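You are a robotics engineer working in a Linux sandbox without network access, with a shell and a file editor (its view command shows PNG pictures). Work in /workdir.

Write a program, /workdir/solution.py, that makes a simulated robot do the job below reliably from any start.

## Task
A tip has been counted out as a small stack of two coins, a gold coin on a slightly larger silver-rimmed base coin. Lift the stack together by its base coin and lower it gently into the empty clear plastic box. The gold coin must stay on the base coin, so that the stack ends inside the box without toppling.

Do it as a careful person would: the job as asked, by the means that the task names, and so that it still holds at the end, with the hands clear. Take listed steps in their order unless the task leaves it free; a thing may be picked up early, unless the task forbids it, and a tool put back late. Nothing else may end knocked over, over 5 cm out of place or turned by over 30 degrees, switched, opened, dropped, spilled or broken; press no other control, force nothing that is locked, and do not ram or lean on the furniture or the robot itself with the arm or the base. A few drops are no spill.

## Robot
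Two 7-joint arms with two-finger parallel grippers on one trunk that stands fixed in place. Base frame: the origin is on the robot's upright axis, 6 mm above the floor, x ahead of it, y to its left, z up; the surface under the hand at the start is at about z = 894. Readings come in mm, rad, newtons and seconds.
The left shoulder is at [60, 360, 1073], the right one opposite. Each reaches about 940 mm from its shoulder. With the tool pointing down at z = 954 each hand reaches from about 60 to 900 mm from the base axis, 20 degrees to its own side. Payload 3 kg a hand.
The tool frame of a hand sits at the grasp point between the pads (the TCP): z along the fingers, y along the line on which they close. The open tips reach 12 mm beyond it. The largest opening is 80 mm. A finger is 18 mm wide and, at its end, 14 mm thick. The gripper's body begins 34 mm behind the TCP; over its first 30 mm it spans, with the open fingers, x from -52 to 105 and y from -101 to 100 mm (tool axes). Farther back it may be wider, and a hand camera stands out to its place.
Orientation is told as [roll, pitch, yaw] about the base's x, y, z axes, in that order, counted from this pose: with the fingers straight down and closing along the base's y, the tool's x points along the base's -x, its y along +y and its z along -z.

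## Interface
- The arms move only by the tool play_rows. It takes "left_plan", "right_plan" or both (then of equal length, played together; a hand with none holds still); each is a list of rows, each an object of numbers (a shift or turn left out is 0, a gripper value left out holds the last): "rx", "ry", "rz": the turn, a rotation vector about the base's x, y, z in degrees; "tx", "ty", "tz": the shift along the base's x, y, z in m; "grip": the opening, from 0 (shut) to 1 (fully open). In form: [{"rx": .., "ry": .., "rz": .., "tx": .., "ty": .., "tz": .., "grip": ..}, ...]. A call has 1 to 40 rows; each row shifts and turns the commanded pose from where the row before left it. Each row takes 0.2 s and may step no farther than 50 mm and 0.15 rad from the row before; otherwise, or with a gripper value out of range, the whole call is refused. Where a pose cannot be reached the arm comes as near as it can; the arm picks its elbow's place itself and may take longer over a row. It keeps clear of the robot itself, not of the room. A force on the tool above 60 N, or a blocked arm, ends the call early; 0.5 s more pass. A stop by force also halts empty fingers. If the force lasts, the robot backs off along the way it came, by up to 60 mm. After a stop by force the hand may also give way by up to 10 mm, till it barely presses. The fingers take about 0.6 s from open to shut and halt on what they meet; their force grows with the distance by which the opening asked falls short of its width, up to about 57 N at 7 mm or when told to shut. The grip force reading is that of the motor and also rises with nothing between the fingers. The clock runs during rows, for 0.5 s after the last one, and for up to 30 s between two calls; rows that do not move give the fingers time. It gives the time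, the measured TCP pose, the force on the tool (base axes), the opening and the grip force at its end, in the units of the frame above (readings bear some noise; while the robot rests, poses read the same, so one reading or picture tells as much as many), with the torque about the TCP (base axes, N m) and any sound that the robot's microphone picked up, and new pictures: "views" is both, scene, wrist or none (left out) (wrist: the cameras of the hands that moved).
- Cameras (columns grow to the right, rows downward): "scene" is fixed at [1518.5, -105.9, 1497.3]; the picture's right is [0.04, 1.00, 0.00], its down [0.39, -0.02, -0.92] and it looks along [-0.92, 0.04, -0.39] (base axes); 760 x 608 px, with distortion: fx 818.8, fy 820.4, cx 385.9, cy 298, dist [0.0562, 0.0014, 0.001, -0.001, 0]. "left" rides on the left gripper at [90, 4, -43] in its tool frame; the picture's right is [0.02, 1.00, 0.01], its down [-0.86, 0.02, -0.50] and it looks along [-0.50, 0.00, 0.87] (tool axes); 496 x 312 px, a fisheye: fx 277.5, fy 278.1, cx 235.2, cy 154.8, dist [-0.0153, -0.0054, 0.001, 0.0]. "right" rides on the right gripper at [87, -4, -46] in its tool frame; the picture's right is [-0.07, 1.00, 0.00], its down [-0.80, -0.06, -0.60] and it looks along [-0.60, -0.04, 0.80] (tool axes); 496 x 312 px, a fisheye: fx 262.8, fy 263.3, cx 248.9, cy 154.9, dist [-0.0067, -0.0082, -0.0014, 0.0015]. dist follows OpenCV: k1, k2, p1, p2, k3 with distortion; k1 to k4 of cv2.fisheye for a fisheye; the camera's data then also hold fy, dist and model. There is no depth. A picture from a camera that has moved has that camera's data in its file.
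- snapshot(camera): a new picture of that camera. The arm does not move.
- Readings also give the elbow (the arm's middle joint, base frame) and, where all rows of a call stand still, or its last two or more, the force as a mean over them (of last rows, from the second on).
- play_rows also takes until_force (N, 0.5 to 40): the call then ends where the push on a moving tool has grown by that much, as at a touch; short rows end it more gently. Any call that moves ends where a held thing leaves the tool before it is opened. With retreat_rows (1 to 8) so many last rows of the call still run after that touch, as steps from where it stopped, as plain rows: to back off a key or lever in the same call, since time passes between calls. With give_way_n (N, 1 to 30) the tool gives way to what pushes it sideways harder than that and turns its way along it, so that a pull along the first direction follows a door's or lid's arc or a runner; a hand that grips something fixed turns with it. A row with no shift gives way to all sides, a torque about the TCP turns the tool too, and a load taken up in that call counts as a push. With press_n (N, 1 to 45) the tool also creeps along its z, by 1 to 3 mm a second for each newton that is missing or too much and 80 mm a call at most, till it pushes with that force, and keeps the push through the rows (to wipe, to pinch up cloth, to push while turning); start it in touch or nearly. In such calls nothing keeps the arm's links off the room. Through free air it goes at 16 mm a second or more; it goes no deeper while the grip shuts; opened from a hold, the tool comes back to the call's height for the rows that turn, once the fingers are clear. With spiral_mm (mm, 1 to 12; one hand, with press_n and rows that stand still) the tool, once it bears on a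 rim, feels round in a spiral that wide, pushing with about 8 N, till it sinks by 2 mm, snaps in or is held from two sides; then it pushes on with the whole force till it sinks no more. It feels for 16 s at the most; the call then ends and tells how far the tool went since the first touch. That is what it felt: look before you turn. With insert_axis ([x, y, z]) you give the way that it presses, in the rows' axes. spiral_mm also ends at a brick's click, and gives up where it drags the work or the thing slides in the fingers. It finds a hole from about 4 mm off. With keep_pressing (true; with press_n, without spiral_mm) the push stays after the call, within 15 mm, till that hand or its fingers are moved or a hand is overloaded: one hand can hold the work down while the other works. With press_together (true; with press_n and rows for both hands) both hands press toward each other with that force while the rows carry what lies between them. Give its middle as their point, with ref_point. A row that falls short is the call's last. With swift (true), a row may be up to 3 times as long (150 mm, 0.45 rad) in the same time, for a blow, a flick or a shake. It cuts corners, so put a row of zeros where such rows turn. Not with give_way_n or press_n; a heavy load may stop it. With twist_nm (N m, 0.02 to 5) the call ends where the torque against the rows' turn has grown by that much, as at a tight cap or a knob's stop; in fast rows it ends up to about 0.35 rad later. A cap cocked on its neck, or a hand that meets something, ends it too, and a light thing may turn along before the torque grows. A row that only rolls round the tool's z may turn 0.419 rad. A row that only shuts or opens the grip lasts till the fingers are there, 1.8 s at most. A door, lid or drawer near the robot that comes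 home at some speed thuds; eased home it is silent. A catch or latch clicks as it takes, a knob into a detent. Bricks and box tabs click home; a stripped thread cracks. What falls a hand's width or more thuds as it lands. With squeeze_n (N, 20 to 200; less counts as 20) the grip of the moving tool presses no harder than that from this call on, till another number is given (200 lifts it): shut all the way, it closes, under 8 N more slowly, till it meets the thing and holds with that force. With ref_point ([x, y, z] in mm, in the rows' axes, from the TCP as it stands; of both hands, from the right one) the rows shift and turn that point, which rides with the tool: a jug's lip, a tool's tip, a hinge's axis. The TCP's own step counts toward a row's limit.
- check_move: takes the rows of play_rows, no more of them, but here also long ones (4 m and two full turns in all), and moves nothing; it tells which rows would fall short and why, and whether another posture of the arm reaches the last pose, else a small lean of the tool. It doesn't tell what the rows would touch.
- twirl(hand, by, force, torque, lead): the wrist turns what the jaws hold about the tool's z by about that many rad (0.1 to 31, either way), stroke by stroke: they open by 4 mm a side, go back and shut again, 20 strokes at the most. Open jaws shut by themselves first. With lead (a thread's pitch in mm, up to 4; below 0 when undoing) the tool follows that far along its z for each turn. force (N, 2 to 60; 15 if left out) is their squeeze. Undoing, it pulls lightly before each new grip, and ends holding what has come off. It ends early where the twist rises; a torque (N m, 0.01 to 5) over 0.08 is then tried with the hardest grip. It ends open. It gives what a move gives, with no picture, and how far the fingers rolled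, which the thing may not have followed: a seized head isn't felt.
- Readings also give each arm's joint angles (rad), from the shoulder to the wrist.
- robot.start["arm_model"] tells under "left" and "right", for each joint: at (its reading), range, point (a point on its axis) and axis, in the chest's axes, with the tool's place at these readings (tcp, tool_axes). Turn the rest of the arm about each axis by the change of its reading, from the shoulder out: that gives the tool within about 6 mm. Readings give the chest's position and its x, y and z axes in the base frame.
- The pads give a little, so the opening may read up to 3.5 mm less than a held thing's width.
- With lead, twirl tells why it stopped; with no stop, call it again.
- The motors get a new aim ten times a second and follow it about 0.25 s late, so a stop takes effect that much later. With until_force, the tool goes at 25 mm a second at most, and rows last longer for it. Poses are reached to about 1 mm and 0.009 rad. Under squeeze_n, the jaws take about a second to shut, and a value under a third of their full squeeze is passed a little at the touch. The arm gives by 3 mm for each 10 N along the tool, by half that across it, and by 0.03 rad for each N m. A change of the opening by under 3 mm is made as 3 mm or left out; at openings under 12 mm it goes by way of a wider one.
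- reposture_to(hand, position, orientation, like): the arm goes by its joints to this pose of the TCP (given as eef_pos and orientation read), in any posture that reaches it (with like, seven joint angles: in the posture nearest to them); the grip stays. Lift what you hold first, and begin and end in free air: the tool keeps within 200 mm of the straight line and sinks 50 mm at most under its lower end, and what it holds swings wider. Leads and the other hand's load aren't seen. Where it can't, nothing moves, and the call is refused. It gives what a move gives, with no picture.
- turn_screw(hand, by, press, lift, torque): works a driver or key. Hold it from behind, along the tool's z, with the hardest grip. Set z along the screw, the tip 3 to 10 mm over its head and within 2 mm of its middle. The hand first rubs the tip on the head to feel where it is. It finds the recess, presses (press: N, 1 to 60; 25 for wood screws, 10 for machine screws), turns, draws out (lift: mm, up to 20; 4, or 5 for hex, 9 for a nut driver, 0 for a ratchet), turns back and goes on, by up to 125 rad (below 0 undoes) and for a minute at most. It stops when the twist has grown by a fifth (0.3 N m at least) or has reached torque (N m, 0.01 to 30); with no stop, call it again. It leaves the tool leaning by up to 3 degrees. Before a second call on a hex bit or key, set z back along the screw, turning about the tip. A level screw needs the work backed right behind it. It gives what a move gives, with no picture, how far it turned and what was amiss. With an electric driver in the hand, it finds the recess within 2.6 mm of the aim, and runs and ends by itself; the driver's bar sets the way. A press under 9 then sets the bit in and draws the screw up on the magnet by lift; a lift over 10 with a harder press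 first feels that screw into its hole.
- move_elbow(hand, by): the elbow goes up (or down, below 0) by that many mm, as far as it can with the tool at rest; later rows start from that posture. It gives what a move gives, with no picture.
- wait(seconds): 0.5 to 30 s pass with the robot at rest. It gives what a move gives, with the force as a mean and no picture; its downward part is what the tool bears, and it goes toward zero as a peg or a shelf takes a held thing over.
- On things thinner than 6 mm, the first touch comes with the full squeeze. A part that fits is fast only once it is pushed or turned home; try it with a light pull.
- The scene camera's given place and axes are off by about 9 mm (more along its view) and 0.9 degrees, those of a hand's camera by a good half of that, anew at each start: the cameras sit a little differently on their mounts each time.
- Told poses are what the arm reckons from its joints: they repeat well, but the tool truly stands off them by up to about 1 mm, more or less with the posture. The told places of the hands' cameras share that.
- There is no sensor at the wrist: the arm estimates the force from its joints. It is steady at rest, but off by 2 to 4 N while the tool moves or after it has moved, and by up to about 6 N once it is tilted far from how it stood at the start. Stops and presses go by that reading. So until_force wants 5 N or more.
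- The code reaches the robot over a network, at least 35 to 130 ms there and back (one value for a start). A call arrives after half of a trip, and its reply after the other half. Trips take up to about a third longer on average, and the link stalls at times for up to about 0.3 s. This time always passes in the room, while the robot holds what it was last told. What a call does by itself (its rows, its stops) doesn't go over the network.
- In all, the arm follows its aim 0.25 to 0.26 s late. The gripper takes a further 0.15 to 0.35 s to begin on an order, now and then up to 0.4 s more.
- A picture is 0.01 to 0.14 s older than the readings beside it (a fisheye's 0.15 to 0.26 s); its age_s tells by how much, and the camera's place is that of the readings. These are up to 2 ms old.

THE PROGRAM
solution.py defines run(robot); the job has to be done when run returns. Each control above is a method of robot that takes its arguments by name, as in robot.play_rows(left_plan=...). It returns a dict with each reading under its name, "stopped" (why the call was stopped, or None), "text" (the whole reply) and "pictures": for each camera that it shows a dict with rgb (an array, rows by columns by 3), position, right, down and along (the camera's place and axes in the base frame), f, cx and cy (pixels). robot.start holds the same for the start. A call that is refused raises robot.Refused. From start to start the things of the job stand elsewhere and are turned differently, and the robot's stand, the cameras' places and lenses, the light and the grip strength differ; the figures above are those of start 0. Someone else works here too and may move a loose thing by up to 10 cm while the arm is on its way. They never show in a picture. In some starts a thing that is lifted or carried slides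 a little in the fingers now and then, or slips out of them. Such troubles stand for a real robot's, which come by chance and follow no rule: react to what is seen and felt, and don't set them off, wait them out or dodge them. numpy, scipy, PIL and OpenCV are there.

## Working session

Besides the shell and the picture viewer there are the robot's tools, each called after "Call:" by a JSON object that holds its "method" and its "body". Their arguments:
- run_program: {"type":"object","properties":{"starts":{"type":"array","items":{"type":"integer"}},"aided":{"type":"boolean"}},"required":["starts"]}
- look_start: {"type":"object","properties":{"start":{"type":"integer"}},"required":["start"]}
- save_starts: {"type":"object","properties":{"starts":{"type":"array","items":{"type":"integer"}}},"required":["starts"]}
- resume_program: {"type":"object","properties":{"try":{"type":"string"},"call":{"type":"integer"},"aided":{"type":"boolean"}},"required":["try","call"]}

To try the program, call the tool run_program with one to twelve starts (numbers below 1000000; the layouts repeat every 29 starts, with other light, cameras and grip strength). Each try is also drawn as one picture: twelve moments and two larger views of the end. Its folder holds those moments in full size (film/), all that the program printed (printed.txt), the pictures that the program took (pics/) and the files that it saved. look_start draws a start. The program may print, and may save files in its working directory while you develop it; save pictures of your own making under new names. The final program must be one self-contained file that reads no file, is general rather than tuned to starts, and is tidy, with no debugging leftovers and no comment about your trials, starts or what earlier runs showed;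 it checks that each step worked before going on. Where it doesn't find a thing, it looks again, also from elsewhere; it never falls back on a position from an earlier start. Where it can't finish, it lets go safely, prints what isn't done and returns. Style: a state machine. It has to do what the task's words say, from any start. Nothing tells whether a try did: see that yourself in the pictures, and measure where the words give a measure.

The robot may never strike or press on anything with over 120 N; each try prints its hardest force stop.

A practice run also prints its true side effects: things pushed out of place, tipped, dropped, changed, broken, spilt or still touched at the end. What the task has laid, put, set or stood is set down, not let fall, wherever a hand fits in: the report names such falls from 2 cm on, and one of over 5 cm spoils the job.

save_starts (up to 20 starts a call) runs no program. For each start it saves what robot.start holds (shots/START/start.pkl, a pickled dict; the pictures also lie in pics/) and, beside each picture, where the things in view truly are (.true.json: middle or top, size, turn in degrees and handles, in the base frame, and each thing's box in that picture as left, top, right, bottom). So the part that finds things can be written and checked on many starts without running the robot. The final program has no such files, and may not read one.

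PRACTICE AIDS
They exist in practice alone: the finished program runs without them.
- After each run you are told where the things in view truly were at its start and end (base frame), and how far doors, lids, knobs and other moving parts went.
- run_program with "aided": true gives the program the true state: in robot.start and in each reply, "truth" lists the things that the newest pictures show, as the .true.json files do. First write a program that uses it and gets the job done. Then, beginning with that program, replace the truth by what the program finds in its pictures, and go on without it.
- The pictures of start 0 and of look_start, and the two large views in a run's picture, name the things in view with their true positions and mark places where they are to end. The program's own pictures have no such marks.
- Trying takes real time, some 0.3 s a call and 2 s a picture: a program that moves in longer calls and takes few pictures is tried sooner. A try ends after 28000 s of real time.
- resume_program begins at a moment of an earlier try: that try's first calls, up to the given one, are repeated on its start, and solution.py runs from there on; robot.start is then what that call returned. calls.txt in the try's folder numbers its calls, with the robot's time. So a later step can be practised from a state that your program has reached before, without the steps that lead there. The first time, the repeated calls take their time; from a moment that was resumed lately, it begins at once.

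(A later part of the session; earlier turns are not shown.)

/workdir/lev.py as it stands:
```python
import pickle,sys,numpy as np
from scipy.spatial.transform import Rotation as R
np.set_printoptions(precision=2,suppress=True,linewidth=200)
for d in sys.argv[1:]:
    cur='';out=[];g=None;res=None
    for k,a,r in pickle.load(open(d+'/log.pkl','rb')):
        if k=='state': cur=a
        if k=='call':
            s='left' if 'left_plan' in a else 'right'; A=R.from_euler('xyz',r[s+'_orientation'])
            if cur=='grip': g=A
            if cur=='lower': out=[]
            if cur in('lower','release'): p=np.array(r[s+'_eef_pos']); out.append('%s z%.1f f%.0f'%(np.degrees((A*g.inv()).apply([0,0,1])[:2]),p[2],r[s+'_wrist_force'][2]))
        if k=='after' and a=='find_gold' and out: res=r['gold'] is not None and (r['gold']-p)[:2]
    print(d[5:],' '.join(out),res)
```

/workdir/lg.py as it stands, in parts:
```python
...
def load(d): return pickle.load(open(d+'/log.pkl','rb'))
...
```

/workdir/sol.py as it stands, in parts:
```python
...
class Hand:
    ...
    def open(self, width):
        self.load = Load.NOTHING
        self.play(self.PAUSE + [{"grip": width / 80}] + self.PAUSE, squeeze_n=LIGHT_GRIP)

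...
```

```bash
cd /workdir && python lev.py runs/033_*; ls runs/033_start145 runs/033_start145/pics | head -60; cat runs/033_start145/calls.txt | cut -c1-220 | tail -22
```

```text
033_start138 [ 0.28 -0.17] z944.8 f0 [ 0.28 -0.17] z944.8 f-0 [ 0.28 -0.17] z944.8 f-0 [ 0.28 -0.17] z944.8 f-0 [0.15 0.33] z944.8 f-0 [-0.46  0.18] z944.8 f-0 [0. 0.] z944.8 f-1 [0. 0.] z944.8 f-1 [ 1.55 -0.27]
033_start139 [-0. -0.] z951.2 f1 [-0.03 -0.11] z951.3 f1 [-0. -0.] z951.2 f0 [0.82 0.08]
033_start140 [ 0.28 -0.06] z959.9 f0 [ 0.39 -0.08] z960.0 f0 [ 0.28 -0.06] z960.0 f0 [ 0.28 -0.06] z960.0 f0 [ 0.28 -0.06] z960.0 f0 [-0.1   0.08] z960.3 f0 [0.04 0.17] z960.3 f0 [ 0.35 -2.13]
033_start141 [-0.03 -0.13] z952.8 f-0 [-0.03 -0.13] z952.8 f-0 [-0.03 -0.13] z952.8 f-0 [-0.1  -0.22] z952.8 f-0 [ 0.85 -0.45]
033_start142 [0. 0.] z945.1 f3 [0. 0.] z945.1 f4 [0. 0.] z945.2 f4 [-0.3  -0.98]
033_start143 [-0.1   0.13] z945.6 f1 [-0.09  0.24] z945.5 f1 [-0.09  0.24] z945.5 f1 [ 0.21 -0.25] z945.6 f1 [ 0.21 -0.25] z945.6 f1 [-0.1   0.18] z945.5 f0 [-0.1   0.18] z945.5 f0 [-0.1   0.18] z945.5 f0 [ 0.15 -0.19] z945.6 f0 [-0.3  -0.71]
033_start144 [-0.36  0.09] z957.7 f1 [-0.36  0.09] z957.8 f1 [-0.36  0.09] z957.8 f1 [0.1  0.05] z957.8 f0 [0.1  0.05] z957.7 f0 [ 0.68 -1.06]
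033_start145 [-0.31  0.02] z948.0 f2 [-0.33  0.08] z948.0 f2 [-0.33  0.08] z948.0 f2 [0.16 0.05] z948.0 f3 [0.16 0.05] z948.0 f3 [0.16 0.05] z948.0 f3 [0.16 0.05] z948.0 f3 [17.81 -1.49]
runs/033_start145:
calls.txt
film
film.png
log.pkl
pics
printed.txt
solution.py

runs/033_start145/pics:
000_left.json
000_left.png
000_right.json
000_right.png
000_scene.json
000_scene.png
003_right.json
003_right.png
004_right.json
004_right.png
006_right.json
006_right.png
007_right.json
007_right.png
009_right.json
009_right.png
010_right.json
010_right.png
016_right.json
016_right.png
019_right.json
019_right.png
021_right.json
021_right.png
029_right.json
029_right.png
040_right.json
040_right.png
042_right.json
042_right.png
043_right.json
043_right.png
045_right.json
045_right.png
046_right.json
046_right.png
048_right.json
048_right.png
15 44.6 s play_rows
16 49.6 s play_rows
17 51.5 s play_rows
18 53.3 s play_rows
19 55.1 s play_rows
20 57.5 s play_rows
21 59.0 s play_rows
22 61.7 s play_rows
23 63.9 s play_rows
24 64.9 s play_rows
25 66.1 s play_rows
26 67.3 s play_rows
27 68.5 s play_rows
28 69.6 s play_rows
29 71.2 s play_rows
30 73.4 s play_rows
31 75.7 s play_rows
32 78.9 s play_rows
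33 82.3 s play_rows
34 85.3 s play_rows
35 88.5 s play_rows
36 90.7 s play_rows
```

View /workdir/runs/033_start145/film.png

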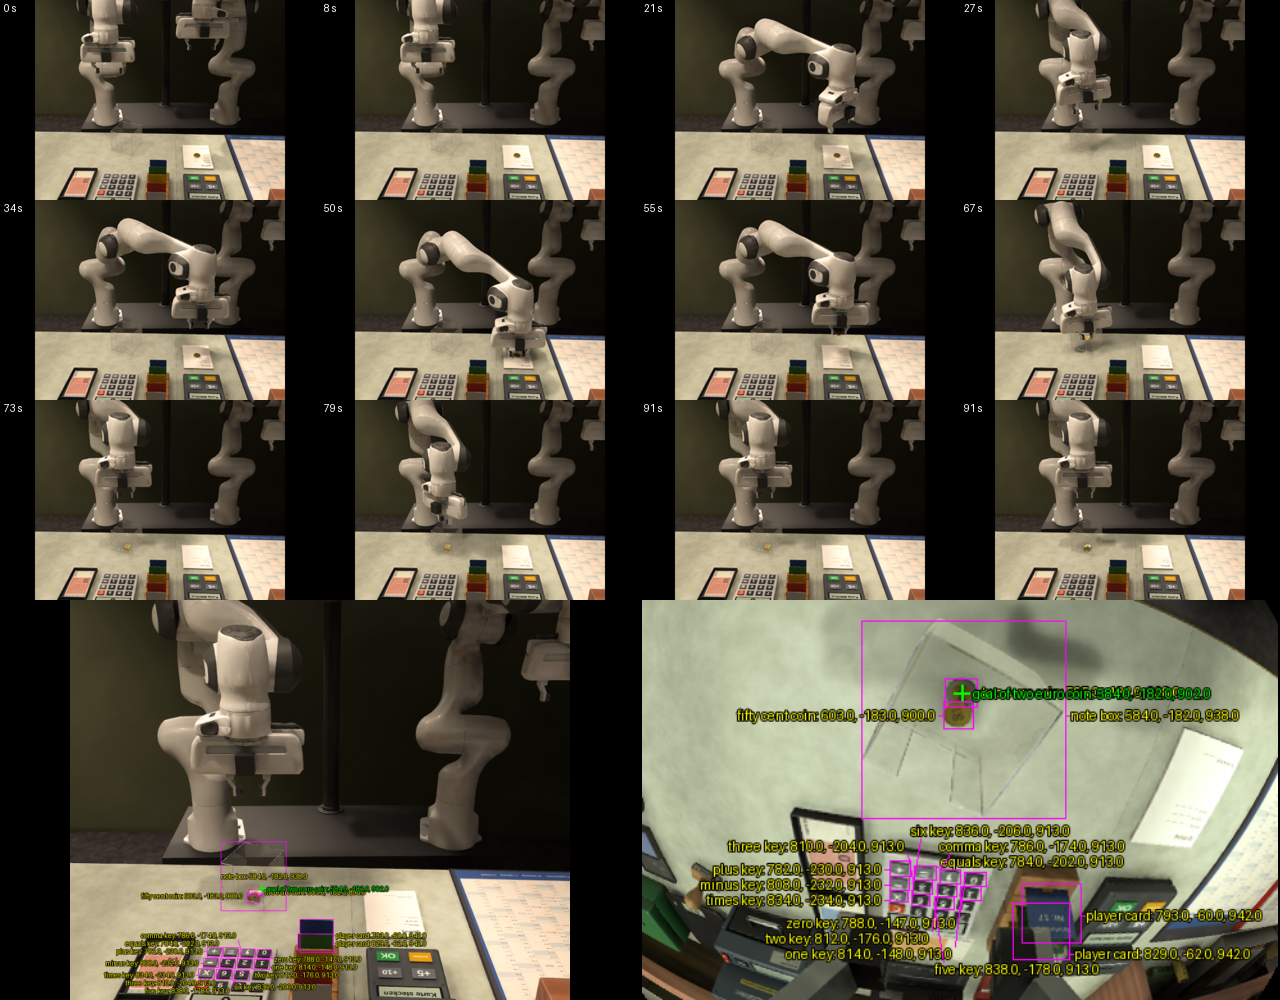

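```bash
cd /workdir && cat exp_wall.py; echo ------; cat drops4.py; echo ------; cat logit.py; echo -----; cat tilt.py; ls -d runs/0[23]* | tr '\n' ' '; cat src/a_head.py
```

```text
Z={'tx':0.}
wrap=lambda y:(y+110)%180-110
class W:
    def __init__(s,robot):
        s.K={}; s.upd(robot.start); s.a=Arm(robot,'left'); s.robot=robot
    def upd(s,r):
        s.seen=set()
        for n in('two euro coin','fifty cent coin','note box','receipt pad'):
            t=truth(r,n) if r.get('truth') else None
            if t: s.K[n[0]]=t; s.seen.add(n[0])
        LOG.clear(); return r
    C=property(lambda s:np.array(s.K['t']['centre'][:2],float))
    G=property(lambda s:np.array(s.K['f' if 'f' in s.K else 't']['centre'][:2],float))
    B=property(lambda s:np.array(s.K['n']['centre'][:2],float))
    def topple(s):
        a=s.a; o=Arm(s.robot,'right'); o.go([380,-480,1250]); a.last=o.last
        T=s.T=s.K['n']['foot_top_z'][0]
        for p in (s.C,s.B,s.C,s.B): s.upd(a.go([*p,T+150],0,hold=6,views='wrist'))
        opts=[]
        for k in (1,2,3):
            h=s.K['n']['yaw']+90*k
            for sg in (1,-1):
                yaw=(h+90*sg+180)%360-180
                if abs((yaw+180-s.K['n']['yaw']+180)%360-180)>45: opts.append((abs(yaw),yaw,h))
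        _,yaw,h=min(opts); hd=lambda d:np.array([np.cos(np.radians(d)),np.sin(np.radians(d))])
        p=s.B+45*hd(h)
        a.go([*p,T+130],yaw,grip=24,hold=3); a.go([*p,T+66],yaw,step=10,hold=1)
        a.play([{'grip':0},Z],squeeze_n=60)
        a.go([*p,T+150],yaw,step=15)
        q=np.array([530.,-40])+45*hd(h+90-yaw)
        a.go([*q,T+150],90)
        R=Rot.from_euler('zx',[90,-75],degrees=True)
        a.go([*q,T+120],R,hold=1)
        a.go([*q,T+68],R,step=5,until_force=12);
        a.play([{'grip':.3},Z,Z])
        a.go(a.pos+[0,70,5],R,step=8); a.go(a.pos+[0,0,100],R); a.go([*q,T+230],90)
        s.upd(a.go([*q,T+230],0,hold=1,views='wrist'));
        s.S=s.K['n']['foot_top_z'][1]
    def over(s,p,z,yaw,op=None):
        a=s.a
        if np.linalg.norm(a.pos[:2]-p)>25 and (a.pos[2]<s.S+8 or z<s.S+8):
            a.go([*a.pos[:2],s.S+35]); a.go([*p,s.S+35],yaw)
        elif a.pos[2]<z-3: a.go([*a.pos[:2],z])
        return a.go([*p,z],yaw,grip=op,hold=1)
    def pick(s,p,yaw,op=36,k='t',sq=20,up=0):
        a=s.a; z=s.K[k]['foot_top_z'][0]+12
        if abs(z-12-s.S)<5: z=s.S+12
        s.over(p,z+9,yaw,op)
        for _ in range(4):
            a.go([*p,z-4],yaw,step=1.2,until_force=5)
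            if a.pos[2]<z+1.8: break
        s.z0=a.pos[2]
        for _ in range(3):
            if up and abs(s.z0+up-a.pos[2])>.25: a.play([{'tz':(s.z0+up-a.pos[2])/1000},Z])
        s.zg=a.pos[2]; s.fz=a.g('wrist_force')[2]
        if sq<0: return a.play([{'grip':-sq/80},Z],squeeze_n=200)
        return a.play([{'grip':0},Z],squeeze_n=sq)
    def letgo(s,views='none'):
        s.upd(s.a.play([{'grip':.45},Z,{'tz':.010},Z],views=views))
    def lookup(s):
        s.a.go([*s.a.pos[:2],s.S+120],grip=40)
        s.upd(s.a.go([*s.a.pos[:2],s.S+130],RNG.uniform(-30,30),hold=1,views='wrist'))
    def restore(s):
        a=s.a
        for _ in range(8):
            if not {'t','f'}<=s.seen: s.lookup()
            d=s.G-s.C; n=np.linalg.norm(d); ang=np.degrees(np.arctan2(d[1],d[0]))
            zt,zf=s.K['t']['centre'][2],s.K['f']['centre'][2]
            for k,p in(('t',s.C),('f',s.G)):
                if s.K[k]['centre'][2]<s.S-5 and not 85<np.abs(p-s.B).max()<250: return False
            standing=[k for k in 'tf' if 45<s.K[k]['tilt']<135]
            if standing:
                p=np.array(s.K[standing[0]]['centre']); y=RNG.uniform(-90,70); u=np.array([np.cos(np.radians(y)),np.sin(np.radians(y))])
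                s.over(p[:2]-28*u,p[2]+30,y,10); a.go([*a.pos[:2],p[2]+18]); a.go([*p[:2],p[2]+18],step=5); s.letgo('wrist')
            elif zf<zt and n<24:
                s.pick(s.C-d/max(n,1)*4,wrap(ang)); s.over(s.G-d/max(n,1)*32,zt+20,wrap(ang)); a.go([*a.pos[:2],zt+6],step=1.5,until_force=5); s.letgo('wrist')
            elif n>11:
                y=wrap(ang)
                if zf<s.S-5: e=s.G-s.B; y=0 if abs(e[0])>abs(e[1]) else -90*np.sign(e[1])
                s.pick(s.G+d/n*(4 if n<26 else 0),y,k='f')
                s.upd(a.go([*a.pos[:2],a.pos[2]+15],step=10,hold=1,views='wrist'))
                q=s.C+a.pos[:2]-s.G
                s.over(q,zt+22,y); a.go([*q,zt+8],step=1.5,until_force=5); s.letgo('wrist')
            elif n>3:
                s.pick((s.C+s.G)/2,wrap(ang+90),36+n); s.letgo('wrist')
            else: return True
        return False
RNG=np.random.default_rng(SEED)
def run(robot):
    try: run2(robot)
    except robot.Refused as e: print(e)
def run2(robot):
    x=W(robot); out=[]
    for _ in range(3):
        if x.K['n']['tilt']<80: x.topple()
    if x.K['n']['tilt']<80: return
    t0=time.time(); top=x.S; empty=0
    for i,cond in enumerate(CONDS):
        c=dict(DEFAULT,**cond); name=' '.join(f'{k}={v}' for k,v in cond.items())
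        if c['hand']!=x.a.side:
            a=x.a; a.go([*a.pos[:2],top+100]); a.go([380,480 if a.side=='left' else -480,1250],0)
            x.a=Arm(robot,c['hand']); x.a.last=a.last; x.upd(x.a.go([*x.B,top+100],0,hold=1,views='wrist'))
        a=x.a
        if i and not x.restore(): print('lost',x.K['t'],x.K['f']); break
        yaw=0
        if i and (c['cross'] or np.linalg.norm(x.G-x.C)>2.1): x.pick((x.C+x.G)/2+[np.clip((550-x.B[0])/20,-1.5,1.5),0],-88); x.letgo()
        x.pick(x.C+[c['gx'],0],yaw,sq=c['sq'],up=c['up']); z0=x.z0; Rg=a.rot; lg=np.degrees(a.g('orientation')[:2])
        if not i: a.go([*a.pos[:2],top+60]); x.upd(a.go([*x.B,top+60],hold=3,views='wrist'))
        S,B=(top,x.B) if c['on']=='wall' else (x.T+6,np.array(x.K['r']['centre'][:2]))
        D=B+[c['dx'],0]+RNG.uniform(-1,1,2); h=c['h']+RNG.uniform(0,3.5)
        x.over(D,S+12+h,Rot.from_euler('yz',[c['tilt'],yaw],degrees=True))
        th=RNG.uniform(0,2*np.pi); want=c['t']*np.array([np.cos(th),np.sin(th)])
        def tilt():
            n=(a.rot*Rg.inv()).apply([0,0,1.]); return np.degrees([-n[1],n[0]])
        if c['ease']: a.play([Z,Z],squeeze_n=20)
        hist=[tilt()]
        for _ in range(8):
            if np.linalg.norm(hist[-1])<0.15: break
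            a.play([{'rx':-float(hist[-1][0]),'ry':-float(hist[-1][1])},Z,Z]); hist.append(tilt())
        x.upd(a.play([Z],views='wrist'))
        pre=dict(w=float(a.g('grip_width')),F=float(a.g('grip_force')),off=(x.G-x.C).tolist(),c=(x.C-B).tolist(),g=(x.C-a.pos[:2]).tolist(),z=a.pos[2]-S,z0=z0-S,zc=x.K['t']['centre'][2]-S,lean=np.degrees(a.g('orientation')[:2]).tolist(),tilt=x.K['t']['tilt'])
        c0=x.C; t=a.last['t']
        x.upd(a.play([{'grip':c['op']/80},Z,Z],views='wrist',**({'squeeze_n':c['rel']} if c['rel'] else {})))
        pre.update(hist=np.array(hist),want=want,after=tilt(),lg=lg,up=x.zg-z0,fz=x.fz)
        empty=empty+1 if pre['w']<20 else 0
        if empty>3 or not 495<x.B[0]<640: break
        if not {'t','f'}<=x.seen: x.lookup()
        out.append((name,pre,(x.G-x.C).tolist(),(x.C-c0).tolist(),x.K['f']['tilt'],x.K['t']['tilt']))
        pickle.dump(out,open('drops.pkl','wb'))
    print(len(out),'drops',time.time()-t0)
DEFAULT=dict(ease=0,up=0,rel=0,t=0,hand='left',on='wall',cross=1,dx=0,gx=0,h=37,tilt=0,sq=20,op=30,v='wrist')
------
import pickle,sys,numpy as np,collections
D=collections.defaultdict(lambda:collections.defaultdict(list))
for d in sys.argv[1:]:
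    for c,pre,off,sh,tf,tt in pickle.load(open(d+'/drops.pkl','rb')):
        if pre['w']>23.3 and np.hypot(*pre['off'])<3.2 and pre['zc']>15: D[c][d].append(np.hypot(*off))
for c,v in sorted(D.items()):
    a=np.concatenate(list(v.values()))
    print('%-22s'%c,'n %d >2.5: %d >9: %d  '%(len(a),(a>2.5).sum(),(a>9).sum()),' | '.join(''.join('.' if o<1.5 else ',' if o<2.5 else 'o' if o<9 else 'X' for o in v[d]) for d in sys.argv[1:]))
------
import pickle,glob,numpy as np
np.set_printoptions(precision=2,suppress=True,linewidth=200)
R=[]
for d in sorted(glob.glob('runs/02[79]_*')+glob.glob('runs/03*_*')):
    try: L=pickle.load(open(d+'/drops.pkl','rb'))
    except Exception: continue
    for c,p,off,sh,tf,tt in L:
        if p['w']>23.3 and np.hypot(*p['off'])<3.2 and p['zc']>15 and c!='t=2' and '25.2' not in c and p.get('up',0)<.5 and p['F']>5:
            R.append((np.hypot(*off),np.hypot(*p['after']),np.hypot(*p['lean']),np.hypot(*p['lg']),('sq=0' in c and 't=' not in c) or 'sq=-' in c,'6503' in d,'op=60' in c,abs(p['after'][0]),abs(p['after'][1]),abs(p['lean'][0]),abs(p['lean'][1]),p['F']))
R=np.array(R,float); names='off tilt lean lg pos s6503 op60 troll tpitch lroll lpitch F'.split()
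def fit(cols,thr):
    X=np.c_[np.ones(len(R)),R[:,[names.index(c) for c in cols]]]; y=R[:,0]>thr; b=np.zeros(X.shape[1])
    for _ in range(30):
        p=1/(1+np.exp(-X@b)); H=X.T@(X*(p*(1-p))[:,None]); b+=np.linalg.solve(H,X.T@(y-p))
    se=np.sqrt(np.diag(np.linalg.inv(H))); print(thr,len(R),' '.join('%s %.2f(%.1f)'%(n,v,v/s) for n,v,s in zip(['c']+cols,b,se)))
for thr in(2.5,6,9):
    fit(['tilt','lean','lg','pos','s6503','op60'],thr)
fit(['troll','tpitch','lroll','lpitch','pos','s6503'],2.5);fit(['troll','tpitch','lroll','lpitch','pos','s6503'],9)
for pos in(0,1):
  for nm,m in(('level',(R[:,1]<.2)&(R[:,2]<.17)),('tilt0,lean',(R[:,1]<.2)&(R[:,2]>=.17)),('tilt',R[:,1]>=.2)):
    m=m&(R[:,4]==pos); print(pos,nm,m.sum(),[(R[m,0]>t).sum().item() for t in(2.5,6,9,12)])
-----
import pickle,sys,numpy as np
np.set_printoptions(precision=2,suppress=True,linewidth=200)
L=[l for d in sys.argv[1:] for l in pickle.load(open(d+'/drops.pkl','rb'))]
L=[l for l in L if l[1]['w']>23.3 and np.hypot(*l[1]['off'])<3.2 and l[1]['zc']>15]
off=np.array([np.hypot(*l[2]) for l in L])
n=lambda v:np.linalg.norm(v,axis=-1)
bef=n(np.array([l[1]['hist'][-1]+l[1]['want'] for l in L])); aft=n(np.array([l[1]['after'] for l in L])); lean=n(np.array([l[1]['lean'] for l in L]))
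tt=np.array([min(l[1]['tilt'],180-l[1]['tilt']) for l in L])
for nm,v in(('before',bef),('after',aft),('lean',lean),('lg',n(np.array([l[1]['lg'] for l in L]))),('h',np.array([l[1]['z'] for l in L]))):
    o=np.argsort(v,kind='stable'); print(nm,' '.join('%.2f:%.0f/%.0f/t%.0f'%(v[c].mean(),100*(off[c]>2.5).mean(),100*(off[c]>9).mean(),100*(tt[c]>0).mean()) for c in np.array_split(o,8)))
print('iterations',np.bincount([len(l[1]['hist'])-1 for l in L]))
for l in L[3:9]: print(l[1]['hist'].round(2).tolist(),(l[1]['after']-l[1]['want']).round(2))
runs/020_start112 runs/020_start113 runs/020_start114 runs/020_start115 runs/020_start116 runs/020_start117 runs/021_start114 runs/022_start118 runs/022_start119 runs/022_start120 runs/022_start121 runs/023_start118 runs/023_start119 runs/023_start120 runs/023_start121 runs/024_start122 runs/024_start123 runs/024_start124 runs/024_start125 runs/024_start126 runs/024_start127 runs/024_start128 runs/024_start129 runs/024_start130 runs/024_start131 runs/024_start132 runs/024_start133 runs/025_start123 runs/026_start123 runs/026_start6387 runs/026_start6416 runs/026_start6445 runs/026_start6474 runs/026_start6503 runs/027_start123 runs/027_start6474 runs/027_start6503 runs/028_start123 runs/028_start6387 runs/028_start6474 runs/028_start6503 runs/029_start6387 runs/029_start6474 runs/029_start6503 runs/030_start123 runs/030_start6474 runs/030_start6503 runs/031_start6445 runs/031_start6474 runs/031_start6503 runs/032_start134 runs/032_start135 runs/032_start136 runs/032_start137 runs/033_start138 runs/033_start139 runs/033_start140 runs/033_start141 runs/033_start142 runs/033_start143 runs/033_start144 runs/033_start145 """Lift a stack of two coins by its base coin and lower it into the clear box.

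The hand camera finds the coins and the box; its mount is calibrated on the coins on the way.
The fingertips feel for the surface under the stack, so that they close on the base coin.
They then go into the box along its diagonal until the hand meets the rim, and open there.

Lengths are in mm and angles in rad, in the robot's base frame.
"""
from collections import Counter, deque
from dataclasses import dataclass
from enum import Enum, auto
from functools import cached_property

import cv2
import numpy as np
from scipy import ndimage
from scipy.optimize import least_squares
from scipy.spatial.transform import Rotation

# The things of the job.
GOLD_RADIUS, GOLD_THICK = 12.1, 2.4
BASE_RADIUS, BASE_THICK = 12.9, 2.2
CORE_RADIUS = 9.2                   # the yellow middle of the base coin
STACK_TOP = 10.5                    # of the stack on its pad, over the counter
BOX_HALF, BOX_HEIGHT, BOX_WALL = 45.0, 88.0, 2.0
SLOT_HALF, SILL_HEIGHT = 20.0, 12.0
ROUGH_COUNTER_Z = 900.0             # until it has been measured

# The robot.
SHOULDERS = {"left": np.array([60.0, 360.0, 1073.0]), "right": np.array([60.0, -360.0, 1073.0])}
TIP = 12.0                          # the fingertips, under the TCP
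PALM = 34.0                         # the hand's body, over the TCP
BODY_PARTS = (((0, 0), (32, 104)), ((0, 0), (52, 18)), ((-70, 0), (55, 30)))  # middles, half sizes
FINGER_CORNERS = np.array([[10, 41], [10, -41], [-10, 41], [-10, -41]])
FIRM_GRIP, LIGHT_GRIP = 55.0, 20.0  # N
GIVE, GIVE_PER_NEWTON = 1.0, 0.018  # by which the opening reads under a held coin's width

# Heights of the TCP over the counter.
SURVEY_HEIGHT = 230.0
TRAVEL_HEIGHT = 135.0
CARRY_HEIGHT = BOX_HEIGHT + TIP + 12.0
```

```bash
cd /workdir && python - <<'E'
import pickle,glob,numpy as np
np.set_printoptions(precision=1,suppress=True,linewidth=200)
R=[]
for d in sorted(glob.glob('runs/02[79]_*')+glob.glob('runs/03[01]_*')):
    try: L=pickle.load(open(d+'/drops.pkl','rb'))
    except Exception: continue
    for c,p,off,sh,tf,tt in L:
        if p['w']>23.3 and np.hypot(*p['off'])<3.2 and p['zc']>15 and 'after' in p and p['F']>5 and p.get('up',0)<.5:
            R.append((np.hypot(*off),np.hypot(*p['after']),tf,tt,*off,*p['off'],*p['g'],p['z'],p['F']))
R=np.array(R,float)
for lo,hi in((0,.08),(.08,.15),(.15,.22),(.22,.3),(.3,.45),(.45,.7)):
    m=(R[:,1]>=lo)&(R[:,1]<hi)
    print(lo,hi,m.sum(),np.histogram(R[m,0],[0,2.5,6,9,12.9,24,200])[0])
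m=(R[:,1]<.3)
print('pre-offset',[(k,int((m&(np.round(np.hypot(R[:,6],R[:,7]))==k)).sum()),int((m&(np.round(np.hypot(R[:,6],R[:,7]))==k)&(R[:,0]>6)).sum())) for k in range(4)])
print('grip x off',[(k,int((m&(np.round(abs(R[:,8]))==k)).sum()),int((m&(np.round(abs(R[:,8]))==k)&(R[:,0]>6)).sum())) for k in range(4)])
print(R[m&(R[:,0]>6)])
E
```

```text
0 0.08 554 [432  71  25   8  12   6]
0.08 0.15 123 [86 22  8  4  1  2]
0.15 0.22 33 [23  3  4  2  1  0]
0.22 0.3 45 [32  7  1  2  3  0]
0.3 0.45 123 [76 22 10  5  7  3]
0.45 0.7 160 [91 27 12 13 12  5]
pre-offset [(0, 588, 57), (1, 167, 20), (2, 0, 0), (3, 0, 0)]
grip x off [(0, 503, 55), (1, 248, 22), (2, 4, 0), (3, 0, 0)]
[[  7.1   0.    0.    0.   -1.    7.    0.    0.   -0.3  -0.1  49.4  19.9]
 [ 10.8   0.1   0.    0.   -6.   -9.    0.    0.   -0.3   0.   49.4  19.1]
 [  6.7   0.    0.    0.   -6.    3.    1.    1.   -0.8  -0.3  49.5  17.5]
 [ 10.8   0.2   0.    0.   -6.    9.    0.    0.    0.1   0.   50.2  17.9]
 [ 12.2   0.3 170.  180.   -2.  -12.    0.   -1.    0.2   0.7  49.6  17.5]
 [  6.3   0.    0.    0.   -2.    6.    0.    0.    0.7   0.   49.5  20.6]
 [ 17.1   0.    8.    0.    6.   16.    0.    0.    0.4   0.3  49.7  17.5]
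 [  6.3   0.1   0.    0.   -6.    2.    0.    0.   -0.6  -0.2  50.9  20.4]
 [ 17.8   0.    8.    0.  -11.   14.    0.    0.   -0.3   0.   50.5  16.6]
 [  9.1   0.1   0.    0.    1.    9.    0.    0.    0.2  -0.1  50.1  21.1]
 [ 15.8   0.2   8.    0.    5.   15.    0.    0.   -0.5  -0.2  51.5  16.1]
 [ 17.2   0.    7.    0.   14.   10.    0.    0.   -0.4  -0.3  51.5  20.9]
 [ 32.6   0.  180.    0.    6.  -32.    0.    0.    0.   -0.2  50.3  21.1]
 [  8.1   0.  180.    0.   -1.    8.    0.    0.    0.1   0.3  50.3  16. ]
 [ 17.1   0.  173.    0.   17.   -2.    0.    0.   -0.5   0.2  51.4  16.5]
 [  7.1   0.    0.    0.    5.   -5.   -1.    0.    0.1  -0.2  51.7  21.2]
 [  6.3   0.2   0.    0.    6.    2.    0.    0.   -0.4   0.1  52.7  21.7]
 [  6.4   0.    0.    0.   -4.    5.    0.    0.   -0.4   0.1  50.1  17.5]
 [  7.    0.1   0.  180.   -7.    0.    0.    1.   -0.4  -0.4  52.2  17.8]
 [  8.2   0.    0.  180.   -8.    2.    0.    0.   -0.7   0.4  51.5  17.7]
 [  7.2   0.  180.  180.   -4.   -6.    0.    0.   -0.9   0.   50.   35.1]
 [  8.5   0.    0.    0.   -6.    6.    0.    0.   -0.6  -0.1  52.8  18.3]
 [ 23.8   0.  175.    0.   -6.   23.    0.    0.   -0.1   0.5  52.6  15.6]
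 [ 14.8   0.3 171.  180.   13.    7.    0.    0.    0.3   0.1  49.9  16.4]
 [  9.8   0.    0.  180.   -4.    9.    0.    0.    0.2  -0.4  49.6  16.5]
 [ 11.3   0.    0.    0.   -8.    8.    0.    0.    0.7   0.4  51.6  15.7]
 [  6.1   0.    0.    0.    6.   -1.    0.    0.    0.4  -0.1  49.7  61.9]
 [  6.3   0.    0.    0.    6.    2.    0.   -1.   -0.2   0.3  50.6  16.3]
 [  7.    0.    0.    0.    0.   -7.    0.    0.   -0.5  -0.3  51.8  61.3]
 [  6.7   0.    0.    0.   -3.    6.    0.    0.    0.   -0.1  51.1  15.4]
 [  8.5   0.3   0.    0.    3.    8.    1.    0.   -0.9   0.2  51.   19.4]
 [  9.2   0.1   0.    0.   -9.   -2.    0.    0.   -0.8   0.2  51.9  35.6]
 [  9.5   0.  180.    0.   -3.   -9.    1.    0.   -0.4   0.   51.1  35.3]
 [ 16.1   0.    8.    0.   -2.   16.    0.    0.    0.2   0.   50.2  43.4]
 [ 29.8   0.  180.    0.   29.    7.    0.    0.   -0.5  -0.2  49.2  44.7]
 [  9.4   0.  180.    0.    8.    5.    0.    0.   -0.7  -0.1  52.1  44.8]
 [  9.1   0.  180.    0.    1.   -9.    0.    0.   -0.3  -0.2  51.2  45. ]
 [  8.1   0.2 180.    0.    8.    1.    0.    0.    0.3   0.3  52.6  21.3]
 [  7.2   0.  180.    0.    4.   -6.    0.    0.    0.3   0.4  52.7  45.3]
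 [ 23.4   0.  175.    0.  -22.   -8.    0.    0.    0.4   0.   50.7  45.4]
 [ 12.7   0.1  10.    0.   -9.    9.    0.    0.   -0.6   0.2  51.5  18. ]
 [  6.1   0.1   0.    0.    1.    6.    0.    0.   -0.5  -0.4  52.2  16.6]
 [ 29.6   0.1 180.    0.    6.  -29.    0.    0.   -0.8   0.2  50.6  47. ]
 [  9.4   0.2 180.    0.    5.    8.    0.    0.    0.    0.   51.1  17.4]
 [ 10.    0.    0.    0.   -1.   10.   -1.    0.    0.1   0.5  49.3  37.1]
 [  7.    0.    0.    0.   -7.    0.    0.    0.   -0.3   0.4  50.2  35.4]
 [  7.1   0.1   0.    0.   -7.    1.    0.   -1.   -0.3   0.6  52.   19.7]
 [  6.1   0.1   0.  180.    6.    1.    0.    0.   -0.6   0.   51.1  36.8]
 [  8.1   0.1   0.  180.    1.   -8.    0.    0.   -0.7  -0.1  51.8  35.6]
 [  9.    0.    0.  180.    0.    9.    0.   -1.    0.4   0.5  51.6  17.2]
 [  8.5   0.1   0.  180.   -6.    6.   -1.    0.   -0.2  -0.1  49.   19.3]
 [  6.1   0.2   0.  180.   -1.    6.    0.    0.   -0.1   0.2  49.3  17.5]
 [  9.2   0.3   0.  180.   -9.   -2.   -1.    0.    0.7  -0.3  51.5  19.7]
 [  9.1   0.1   0.  180.   -1.   -9.    0.    0.    0.2   0.   51.1  17.2]
 [  6.4   0.    0.  180.   -5.   -4.    0.    0.    0.1   0.2  53.4  17.8]
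 [ 29.1   0.  180.  180.   28.   -8.    0.   -1.   -0.7   0.6  51.3  36.8]
 [  7.6   0.    0.    0.    7.    3.    0.    1.    0.   -0.5  51.3  43.4]
 [  6.4   0.    0.    0.   -4.    5.    1.    0.    0.5  -0.2  50.4  17.9]
 [  6.4   0.    0.    0.   -5.    4.    0.    0.    0.3   0.4  50.4  45.5]
 [ 19.1   0.3   7.    0.   19.    2.    0.    0.    0.2   0.2  52.1  17.9]
 [ 24.2   0.    5.    0.   12.   21.   -1.    0.    0.6  -0.5  52.6  47.8]
 [ 31.1   0.    0.    0.  -21.  -23.    0.    0.    0.4   0.4  50.3  21.8]
 [  7.2   0.    0.    0.   -4.    6.    1.    0.   -0.1   0.   51.5  17.7]
 [ 21.2   0.    6.    0.    3.   21.    0.    0.   -0.7   0.3  51.   47.6]
 [ 22.2   0.    6.    0.    3.   22.    0.    0.   -0.5   0.1  50.3  20.8]
 [  6.1   0.2   0.    0.   -6.    1.    0.    0.    0.2  -0.2  50.3  48. ]
 [ 19.6   0.1   7.    0.  -19.   -5.    1.    0.   -0.4   0.4  52.8  45.1]
 [ 19.6   0.    7.    0.   19.    5.    0.    0.   -0.1  -0.2  52.   44.8]
 [ 24.1   0.1   5.    0.   24.   -2.    0.    0.    0.4   0.2  49.8  44.5]
 [ 25.5   0.    0.    0.  -19.   17.    0.    0.   -0.7   0.5  49.4  47.5]
 [ 13.4   0.   10.    0.   12.   -6.    0.    0.   -0.4   0.   49.7  18. ]
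 [ 14.1   0.   10.    0.    2.   14.    0.    0.   -0.7  -0.3  51.9  45. ]
 [  6.4   0.1   0.    0.   -4.    5.    0.    0.    0.8   0.2  50.2  18.2]
 [  8.1   0.    0.    0.   -4.   -7.    0.    0.    1.3  -0.2  49.   48.2]
 [ 20.1   0.2   7.    0.   18.   -9.    1.    0.   -0.3   0.4  51.1  20.8]
 [  6.3   0.    0.    0.    6.    2.    0.    0.    0.2   0.2  49.9  48.2]
 [  6.7   0.    0.    0.   -3.   -6.    0.   -1.    0.1   0.6  49.2  17.6]]
```

```bash
cd /workdir && sh build.sh && cp sol.py solution.py && python -m pyflakes solution.py; wc -l solution.py; awk 'length>100' solution.py | wc -l; cat src/b_view.py src/c_box.py
```

```text
1225 solution.py
4


# ------------------------------------------------------------------ geometry

def heading(angle):
    return np.stack([np.cos(angle), np.sin(angle)], -1)


def bearing(xy):
    return np.arctan2(xy[..., 1], xy[..., 0])


def at_height(xy, z):
    xy = np.asarray(xy, float)
    return np.concatenate([xy, np.broadcast_to(z, xy.shape[:-1])[..., None]], -1)


def turned(xy, angle):
    c, s = np.cos(angle), np.sin(angle)
    xy = np.asarray(xy, float)
    return np.stack([c * xy[..., 0] - s * xy[..., 1], s * xy[..., 0] + c * xy[..., 1]], -1)


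def wrapped(angle, period):
    return (angle + period / 2) % period - period / 2


def length(vectors):
    return np.linalg.norm(vectors, axis=-1)


def lattice(*axes):
    return np.stack(np.meshgrid(*axes, indexing="ij"), -1)


def square_grid(centre, half, step):
    offsets = np.arange(-half, half + step / 2, step)
    return lattice(centre[0] + offsets, centre[1] + offsets)


def peaks(score, spacing, count):
    """Indices of the highest local maxima of a map."""
    cells = np.argwhere((score == ndimage.maximum_filter(score, spacing)) & (score > 0))
    return [tuple(cell) for cell in cells[np.argsort(-score[tuple(cells.T)])[:count]]]


def blurred(image, sigma):
    return cv2.GaussianBlur(image, (0, 0), sigma)


# ------------------------------------------------------------------- cameras

LINE_TURNS = 16


def log_tones(rgb):
    """Brightness, yellowness and redness, on a log scale so that a shadow keeps the colour."""
    r, g, b = np.moveaxis(np.log(rgb.astype(np.float32) + 12), -1, 0)
    return np.stack([(r + g + b) / 3, (r + g) / 2 - b, r - g], -1)


def thin_lines(rgb):
    """Thin dark or bluish lines on a plain ground: one map per direction, stacked."""
    smooth = blurred(rgb, 0.7)
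    ground = log_tones(cv2.medianBlur(smooth.round().astype(np.uint8), 11))
    detail = log_tones(smooth) - ground
    signal = -detail[..., 0] - 2.0 * detail[..., 1]
    signal = np.maximum(signal, np.maximum(-2.5 * detail[..., 1], 0.5 * detail[..., 0]))
    lit = ground[..., 0] > np.percentile(ground[..., 0], 75) - 1.2
    noise = 1.5 * np.median(np.abs(detail[..., 0] + 2.0 * detail[..., 1])[lit])
    lines = np.clip((signal - noise) / (0.03 + 2 * noise), 0, 1) * lit
    busy = cv2.medianBlur(cv2.convertScaleAbs(detail[..., 0], alpha=1000), 19) / 1000
    plain = 1 / (1 + (np.maximum(busy - noise / 2, 0) / 0.022) ** 4)
    offsets = lattice(*[np.arange(-12, 13)] * 2)[..., ::-1]
    maps = []
    for turn in range(LINE_TURNS):
        along, across = np.moveaxis(turned(offsets, -turn * np.pi / LINE_TURNS), -1, 0)
        core, flank = (np.exp(-along ** 2 / 32 - across ** 2 / (2 * w * w)) for w in (0.8, 5))
        kernel = core / core.sum() - 1.3 * flank / flank.sum()
        maps.append(2 * cv2.filter2D(lines, -1, kernel) * plain)
    return np.vstack(maps).astype(np.float32)


class View:
    """A picture and its camera. `mount` corrects the camera's told place and axes."""

    def __init__(self, picture, mount=None):
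        self.picture = picture
        self.mount = np.zeros(6) if mount is None else mount
        self.rgb = np.asarray(picture["rgb"], np.float32)

    def pose(self, mount=None):
        mount = self.mount if mount is None else mount
        axes = np.array([self.picture[key] for key in ("right", "down", "along")], float)
        origin = np.asarray(self.picture["position"], float) + mount[:3] @ axes
        return origin, Rotation.from_rotvec(mount[3:]).as_matrix() @ axes

    def project(self, points, mount=None):
        p = self.picture
        origin, axes = self.pose(mount)
        x, y, z = np.moveaxis((points - origin) @ axes.T, -1, 0)
        k = np.r_[p.get("dist", []), np.zeros(5)]
        if p.get("model") == "fisheye":
            r = np.hypot(x, y) + 1e-9
            angle = np.minimum(np.arctan2(r, z), 1.6)
            a2 = angle * angle
            gain = angle * (1 + a2 * (k[0] + a2 * (k[1] + a2 * (k[2] + a2 * k[3])))) / r
            u, v = x * gain, y * gain
        else:
            x, y = (np.clip(w / np.maximum(z, 1.0), -2, 2) for w in (x, y))
            r2 = x * x + y * y
            gain = 1 + r2 * (k[0] + r2 * (k[1] + r2 * k[4]))
            u = x * gain + 2 * k[2] * x * y + k[3] * (r2 + 2 * x * x)
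            v = y * gain + 2 * k[3] * x * y + k[2] * (r2 + 2 * y * y)
        return np.stack([p["cx"] + p["f"] * u, p["cy"] + p.get("fy", p["f"]) * v], -1)

    def shows(self, pixels, margin=3):
        size = np.array(self.rgb.shape[1::-1])
        return np.all((pixels > margin) & (pixels < size - 1 - margin), -1)

    @staticmethod
    def sample(image, pixels):
        """The image at a two-dimensional array of pixel places."""
        return cv2.remap(image, pixels.astype(np.float32), None, cv2.INTER_LINEAR,
                         borderMode=cv2.BORDER_REPLICATE)

    @cached_property
    def tones(self):
        return log_tones(self.rgb)

    @cached_property
    def bare(self):
        """1 where the picture is as light and as pale as the counter, else 0."""
        tones = blurred(self.tones, 1.5)
        light = tones[..., 0] > np.percentile(tones[..., 0], 65)
        change = tones - np.median(tones[light], 0)
        pale = (change[..., 0] > -0.6) & (length(change[..., 1:]) < 0.2)
        return cv2.erode(pale.astype(np.float32), np.ones((3, 3)))

    @cached_property
    def line_maps(self):
        return thin_lines(self.rgb)

    def line_strength(self, pixels, directions):
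        """How much the picture looks like a thin line along the given pixel directions."""
        turn = np.round(bearing(directions) * LINE_TURNS / np.pi) % LINE_TURNS
        stacked = pixels.copy()
        stacked[..., 1] += turn * len(self.rgb)
        return self.sample(self.line_maps, stacked) * self.shows(pixels)


class CloseView(View):
    """A view from so near the box that some of its edges are broad lines."""

    @cached_property
    def line_maps(self):
        thin = thin_lines(self.rgb)
        broad = thin_lines(cv2.resize(self.rgb, None, fx=0.5, fy=0.5, interpolation=cv2.INTER_AREA))
        return np.maximum(thin, cv2.resize(broad, thin.shape[::-1]))


def clutter(views, points):
    """Which of the points none of the views looks through on to the bare counter."""
    free = np.zeros(points.shape[:-1], bool)
    for view in views:
        pixels = view.project(points)
        free |= view.shows(pixels) & (view.sample(view.bare, pixels) > 0.5)
    return ~free


# ------------------------------------------------------- finding the clear box

@dataclass
class Box:
    xy: np.ndarray
    yaw: float              # the way that the slotted wall faces
    foot: float
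    score: float = 0.0
    views: tuple = ()       # that it was fitted to

    @property
    def rim(self):
        return self.foot + BOX_HEIGHT

    @property
    def pose(self):
        return np.r_[self.xy, self.yaw, self.foot]

    def shifted(self, shift):
        return Box(self.xy + shift, self.yaw, self.foot)

    def floor(self):
        """A grid of points over the ground that the box stands on."""
        return self.xy + turned(square_grid((0, 0), BOX_HALF + BOX_WALL / 2, 4), self.yaw)

    def distance(self, xy):
        """Distance from the outside of the walls, negative within them."""
        beyond = np.abs(turned(xy - self.xy, -self.yaw)) - (BOX_HALF + BOX_WALL / 2)
        return length(np.maximum(beyond, 0)) + np.minimum(beyond.max(-1), 0)


def box_wireframe():
    """Points on the cut edges of the clear walls, and the edges' directions there."""
    a, s, top, sill = BOX_HALF, SLOT_HALF, BOX_HEIGHT, SILL_HEIGHT
    edges = [((-a, -a, top), (-a, a, top)), ((a, -a, sill), (a, a, sill))]
    for side in (-1, 1):
        y, slot = side * a, side * s
        edges += [((-a, y, top), (a, y, top)), ((a, y, top), (a, slot, top)),
                  ((a, y, sill), (a, y, top)), ((a, slot, sill), (a, slot, top))]
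    points, directions = [], []
    for first, last in np.array(edges):
        span = length(last - first)
        count = int(span / (4 if first[2] == top else 9))
        points += [first + (last - first) * (n + 0.5) / count for n in range(count)]
        directions += [(last - first) / span] * count
    return np.array(points), np.array(directions)


WIRE_POINTS, WIRE_DIRECTIONS = box_wireframe()


def wire_strengths(view, poses):
    """How well each wireframe point lies on a line in the view, for rows of (x, y, yaw, foot)."""
    def pixels(points):
        xy = turned(points[None, :, :2], poses[:, 2:3]) + poses[:, None, :2]
        return view.project(at_height(xy, points[:, 2] + poses[:, 3:4]))

    here = pixels(WIRE_POINTS)
    return view.line_strength(here, pixels(WIRE_POINTS + WIRE_DIRECTIONS) - here)


def box_scores(views, poses):
    return np.mean([wire_strengths(view, poses).mean(1) for view in views], 0)


def shows_box(view, box):
    """Whether the view has lines where this box has its edges, both lengthwise and crosswise."""
    strengths = wire_strengths(view, box.pose[None])[0]
    weaker = min(strengths[np.abs(WIRE_DIRECTIONS[:, axis]) > 0.5].mean() for axis in (0, 1))
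    return strengths.mean() > 0.2 and weaker > 0.1


def best_shift(view, box):
    """The shift of up to about 10 cm with which this box fits the view best."""
    shifts = square_grid((0, 0), 106, 2).reshape(-1, 2)
    return shifts[box_scores([view], box.pose + np.pad(shifts, ((0, 0), (0, 2)))).argmax()]


def refine_box(views, box, step=2.0, free_height=False):
    """Climb to the best wireframe pose near the given one."""
    pose = box.pose
    near = np.arange(-2, 3)
    moves = lattice(near, near, near / 50, [-2, 0, 2] if free_height else [0]).reshape(-1, 4)
    sight = at_height(box.xy, box.rim) - views[0].pose()[0]
    moves[:, :2] += moves[:, 3:] * sight[:2] / min(sight[2], -50)
    while step > 0.4:
        scores = box_scores(views, pose + moves * step)
        pose = pose + moves[scores.argmax()] * step
        step *= 0.6
    return Box(pose[:2], pose[2], pose[3], scores.max(), tuple(views))


def rim_candidates(view, centre, half, rim, count):
    """Places and turns at which four lines at the rim's height make up the box's square."""
    step, turns = 1.5, 22
    grid = square_grid(centre, half + 66, step)
    pixels = view.project(at_height(grid, rim))
    down, across = np.gradient(pixels, axis=(0, 1))
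    size = 2 * int(66 / step) + 1
    sides = []
    for angle in np.arange(2 * turns) * np.pi / (2 * turns):
        strength = view.line_strength(pixels, down * np.cos(angle) + across * np.sin(angle))
        kernel = np.zeros((size, size), np.float32)
        line = np.linspace(-BOX_HALF, BOX_HALF, 120)[:, None] * heading(angle) / step
        np.add.at(kernel, tuple(np.round(line + size // 2).astype(int).T), 1 / 120)
        lines = cv2.filter2D(strength.astype(np.float32), -1, kernel)
        lines = np.sqrt(np.maximum(cv2.dilate(lines, np.ones((3, 3))), 0) + 0.06)
        offset = np.round(heading(angle + np.pi / 2) * BOX_HALF / step).astype(int)
        sides.append(np.roll(lines, offset, (0, 1)) * np.roll(lines, -offset, (0, 1)))
    squares = np.array(sides[:turns]) * np.array(sides[turns:])
    best = squares.max(0) * (np.abs(grid - centre).max(-1) <= half)
    return [(grid[cell], squares[:, cell[0], cell[1]].argmax() * np.pi / (2 * turns))
            for cell in peaks(best, 9, count)]


def find_boxes(view, centre, half, foot, free_height=False, count=8):
    """What might be the box within `half` of `centre`, the likeliest first."""
    boxes = []
    near = np.arange(-2, 3)
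    turns = np.add.outer(np.arange(4) * np.pi / 2, [-0.025, 0, 0.025]).ravel()
    moves = lattice(1.5 * near, 1.5 * near, turns, [0]).reshape(-1, 4)
    for xy, yaw in rim_candidates(view, centre, half, foot + BOX_HEIGHT, count):
        poses = np.r_[xy, yaw, foot] + moves
        x, y, yaw, _ = poses[box_scores([view], poses).argmax()]
        boxes.append(refine_box([view], Box(np.array([x, y]), yaw, foot), free_height=free_height))
    return sorted(boxes, key=lambda box: -box.score)
python3.13: No module named pyflakes
```

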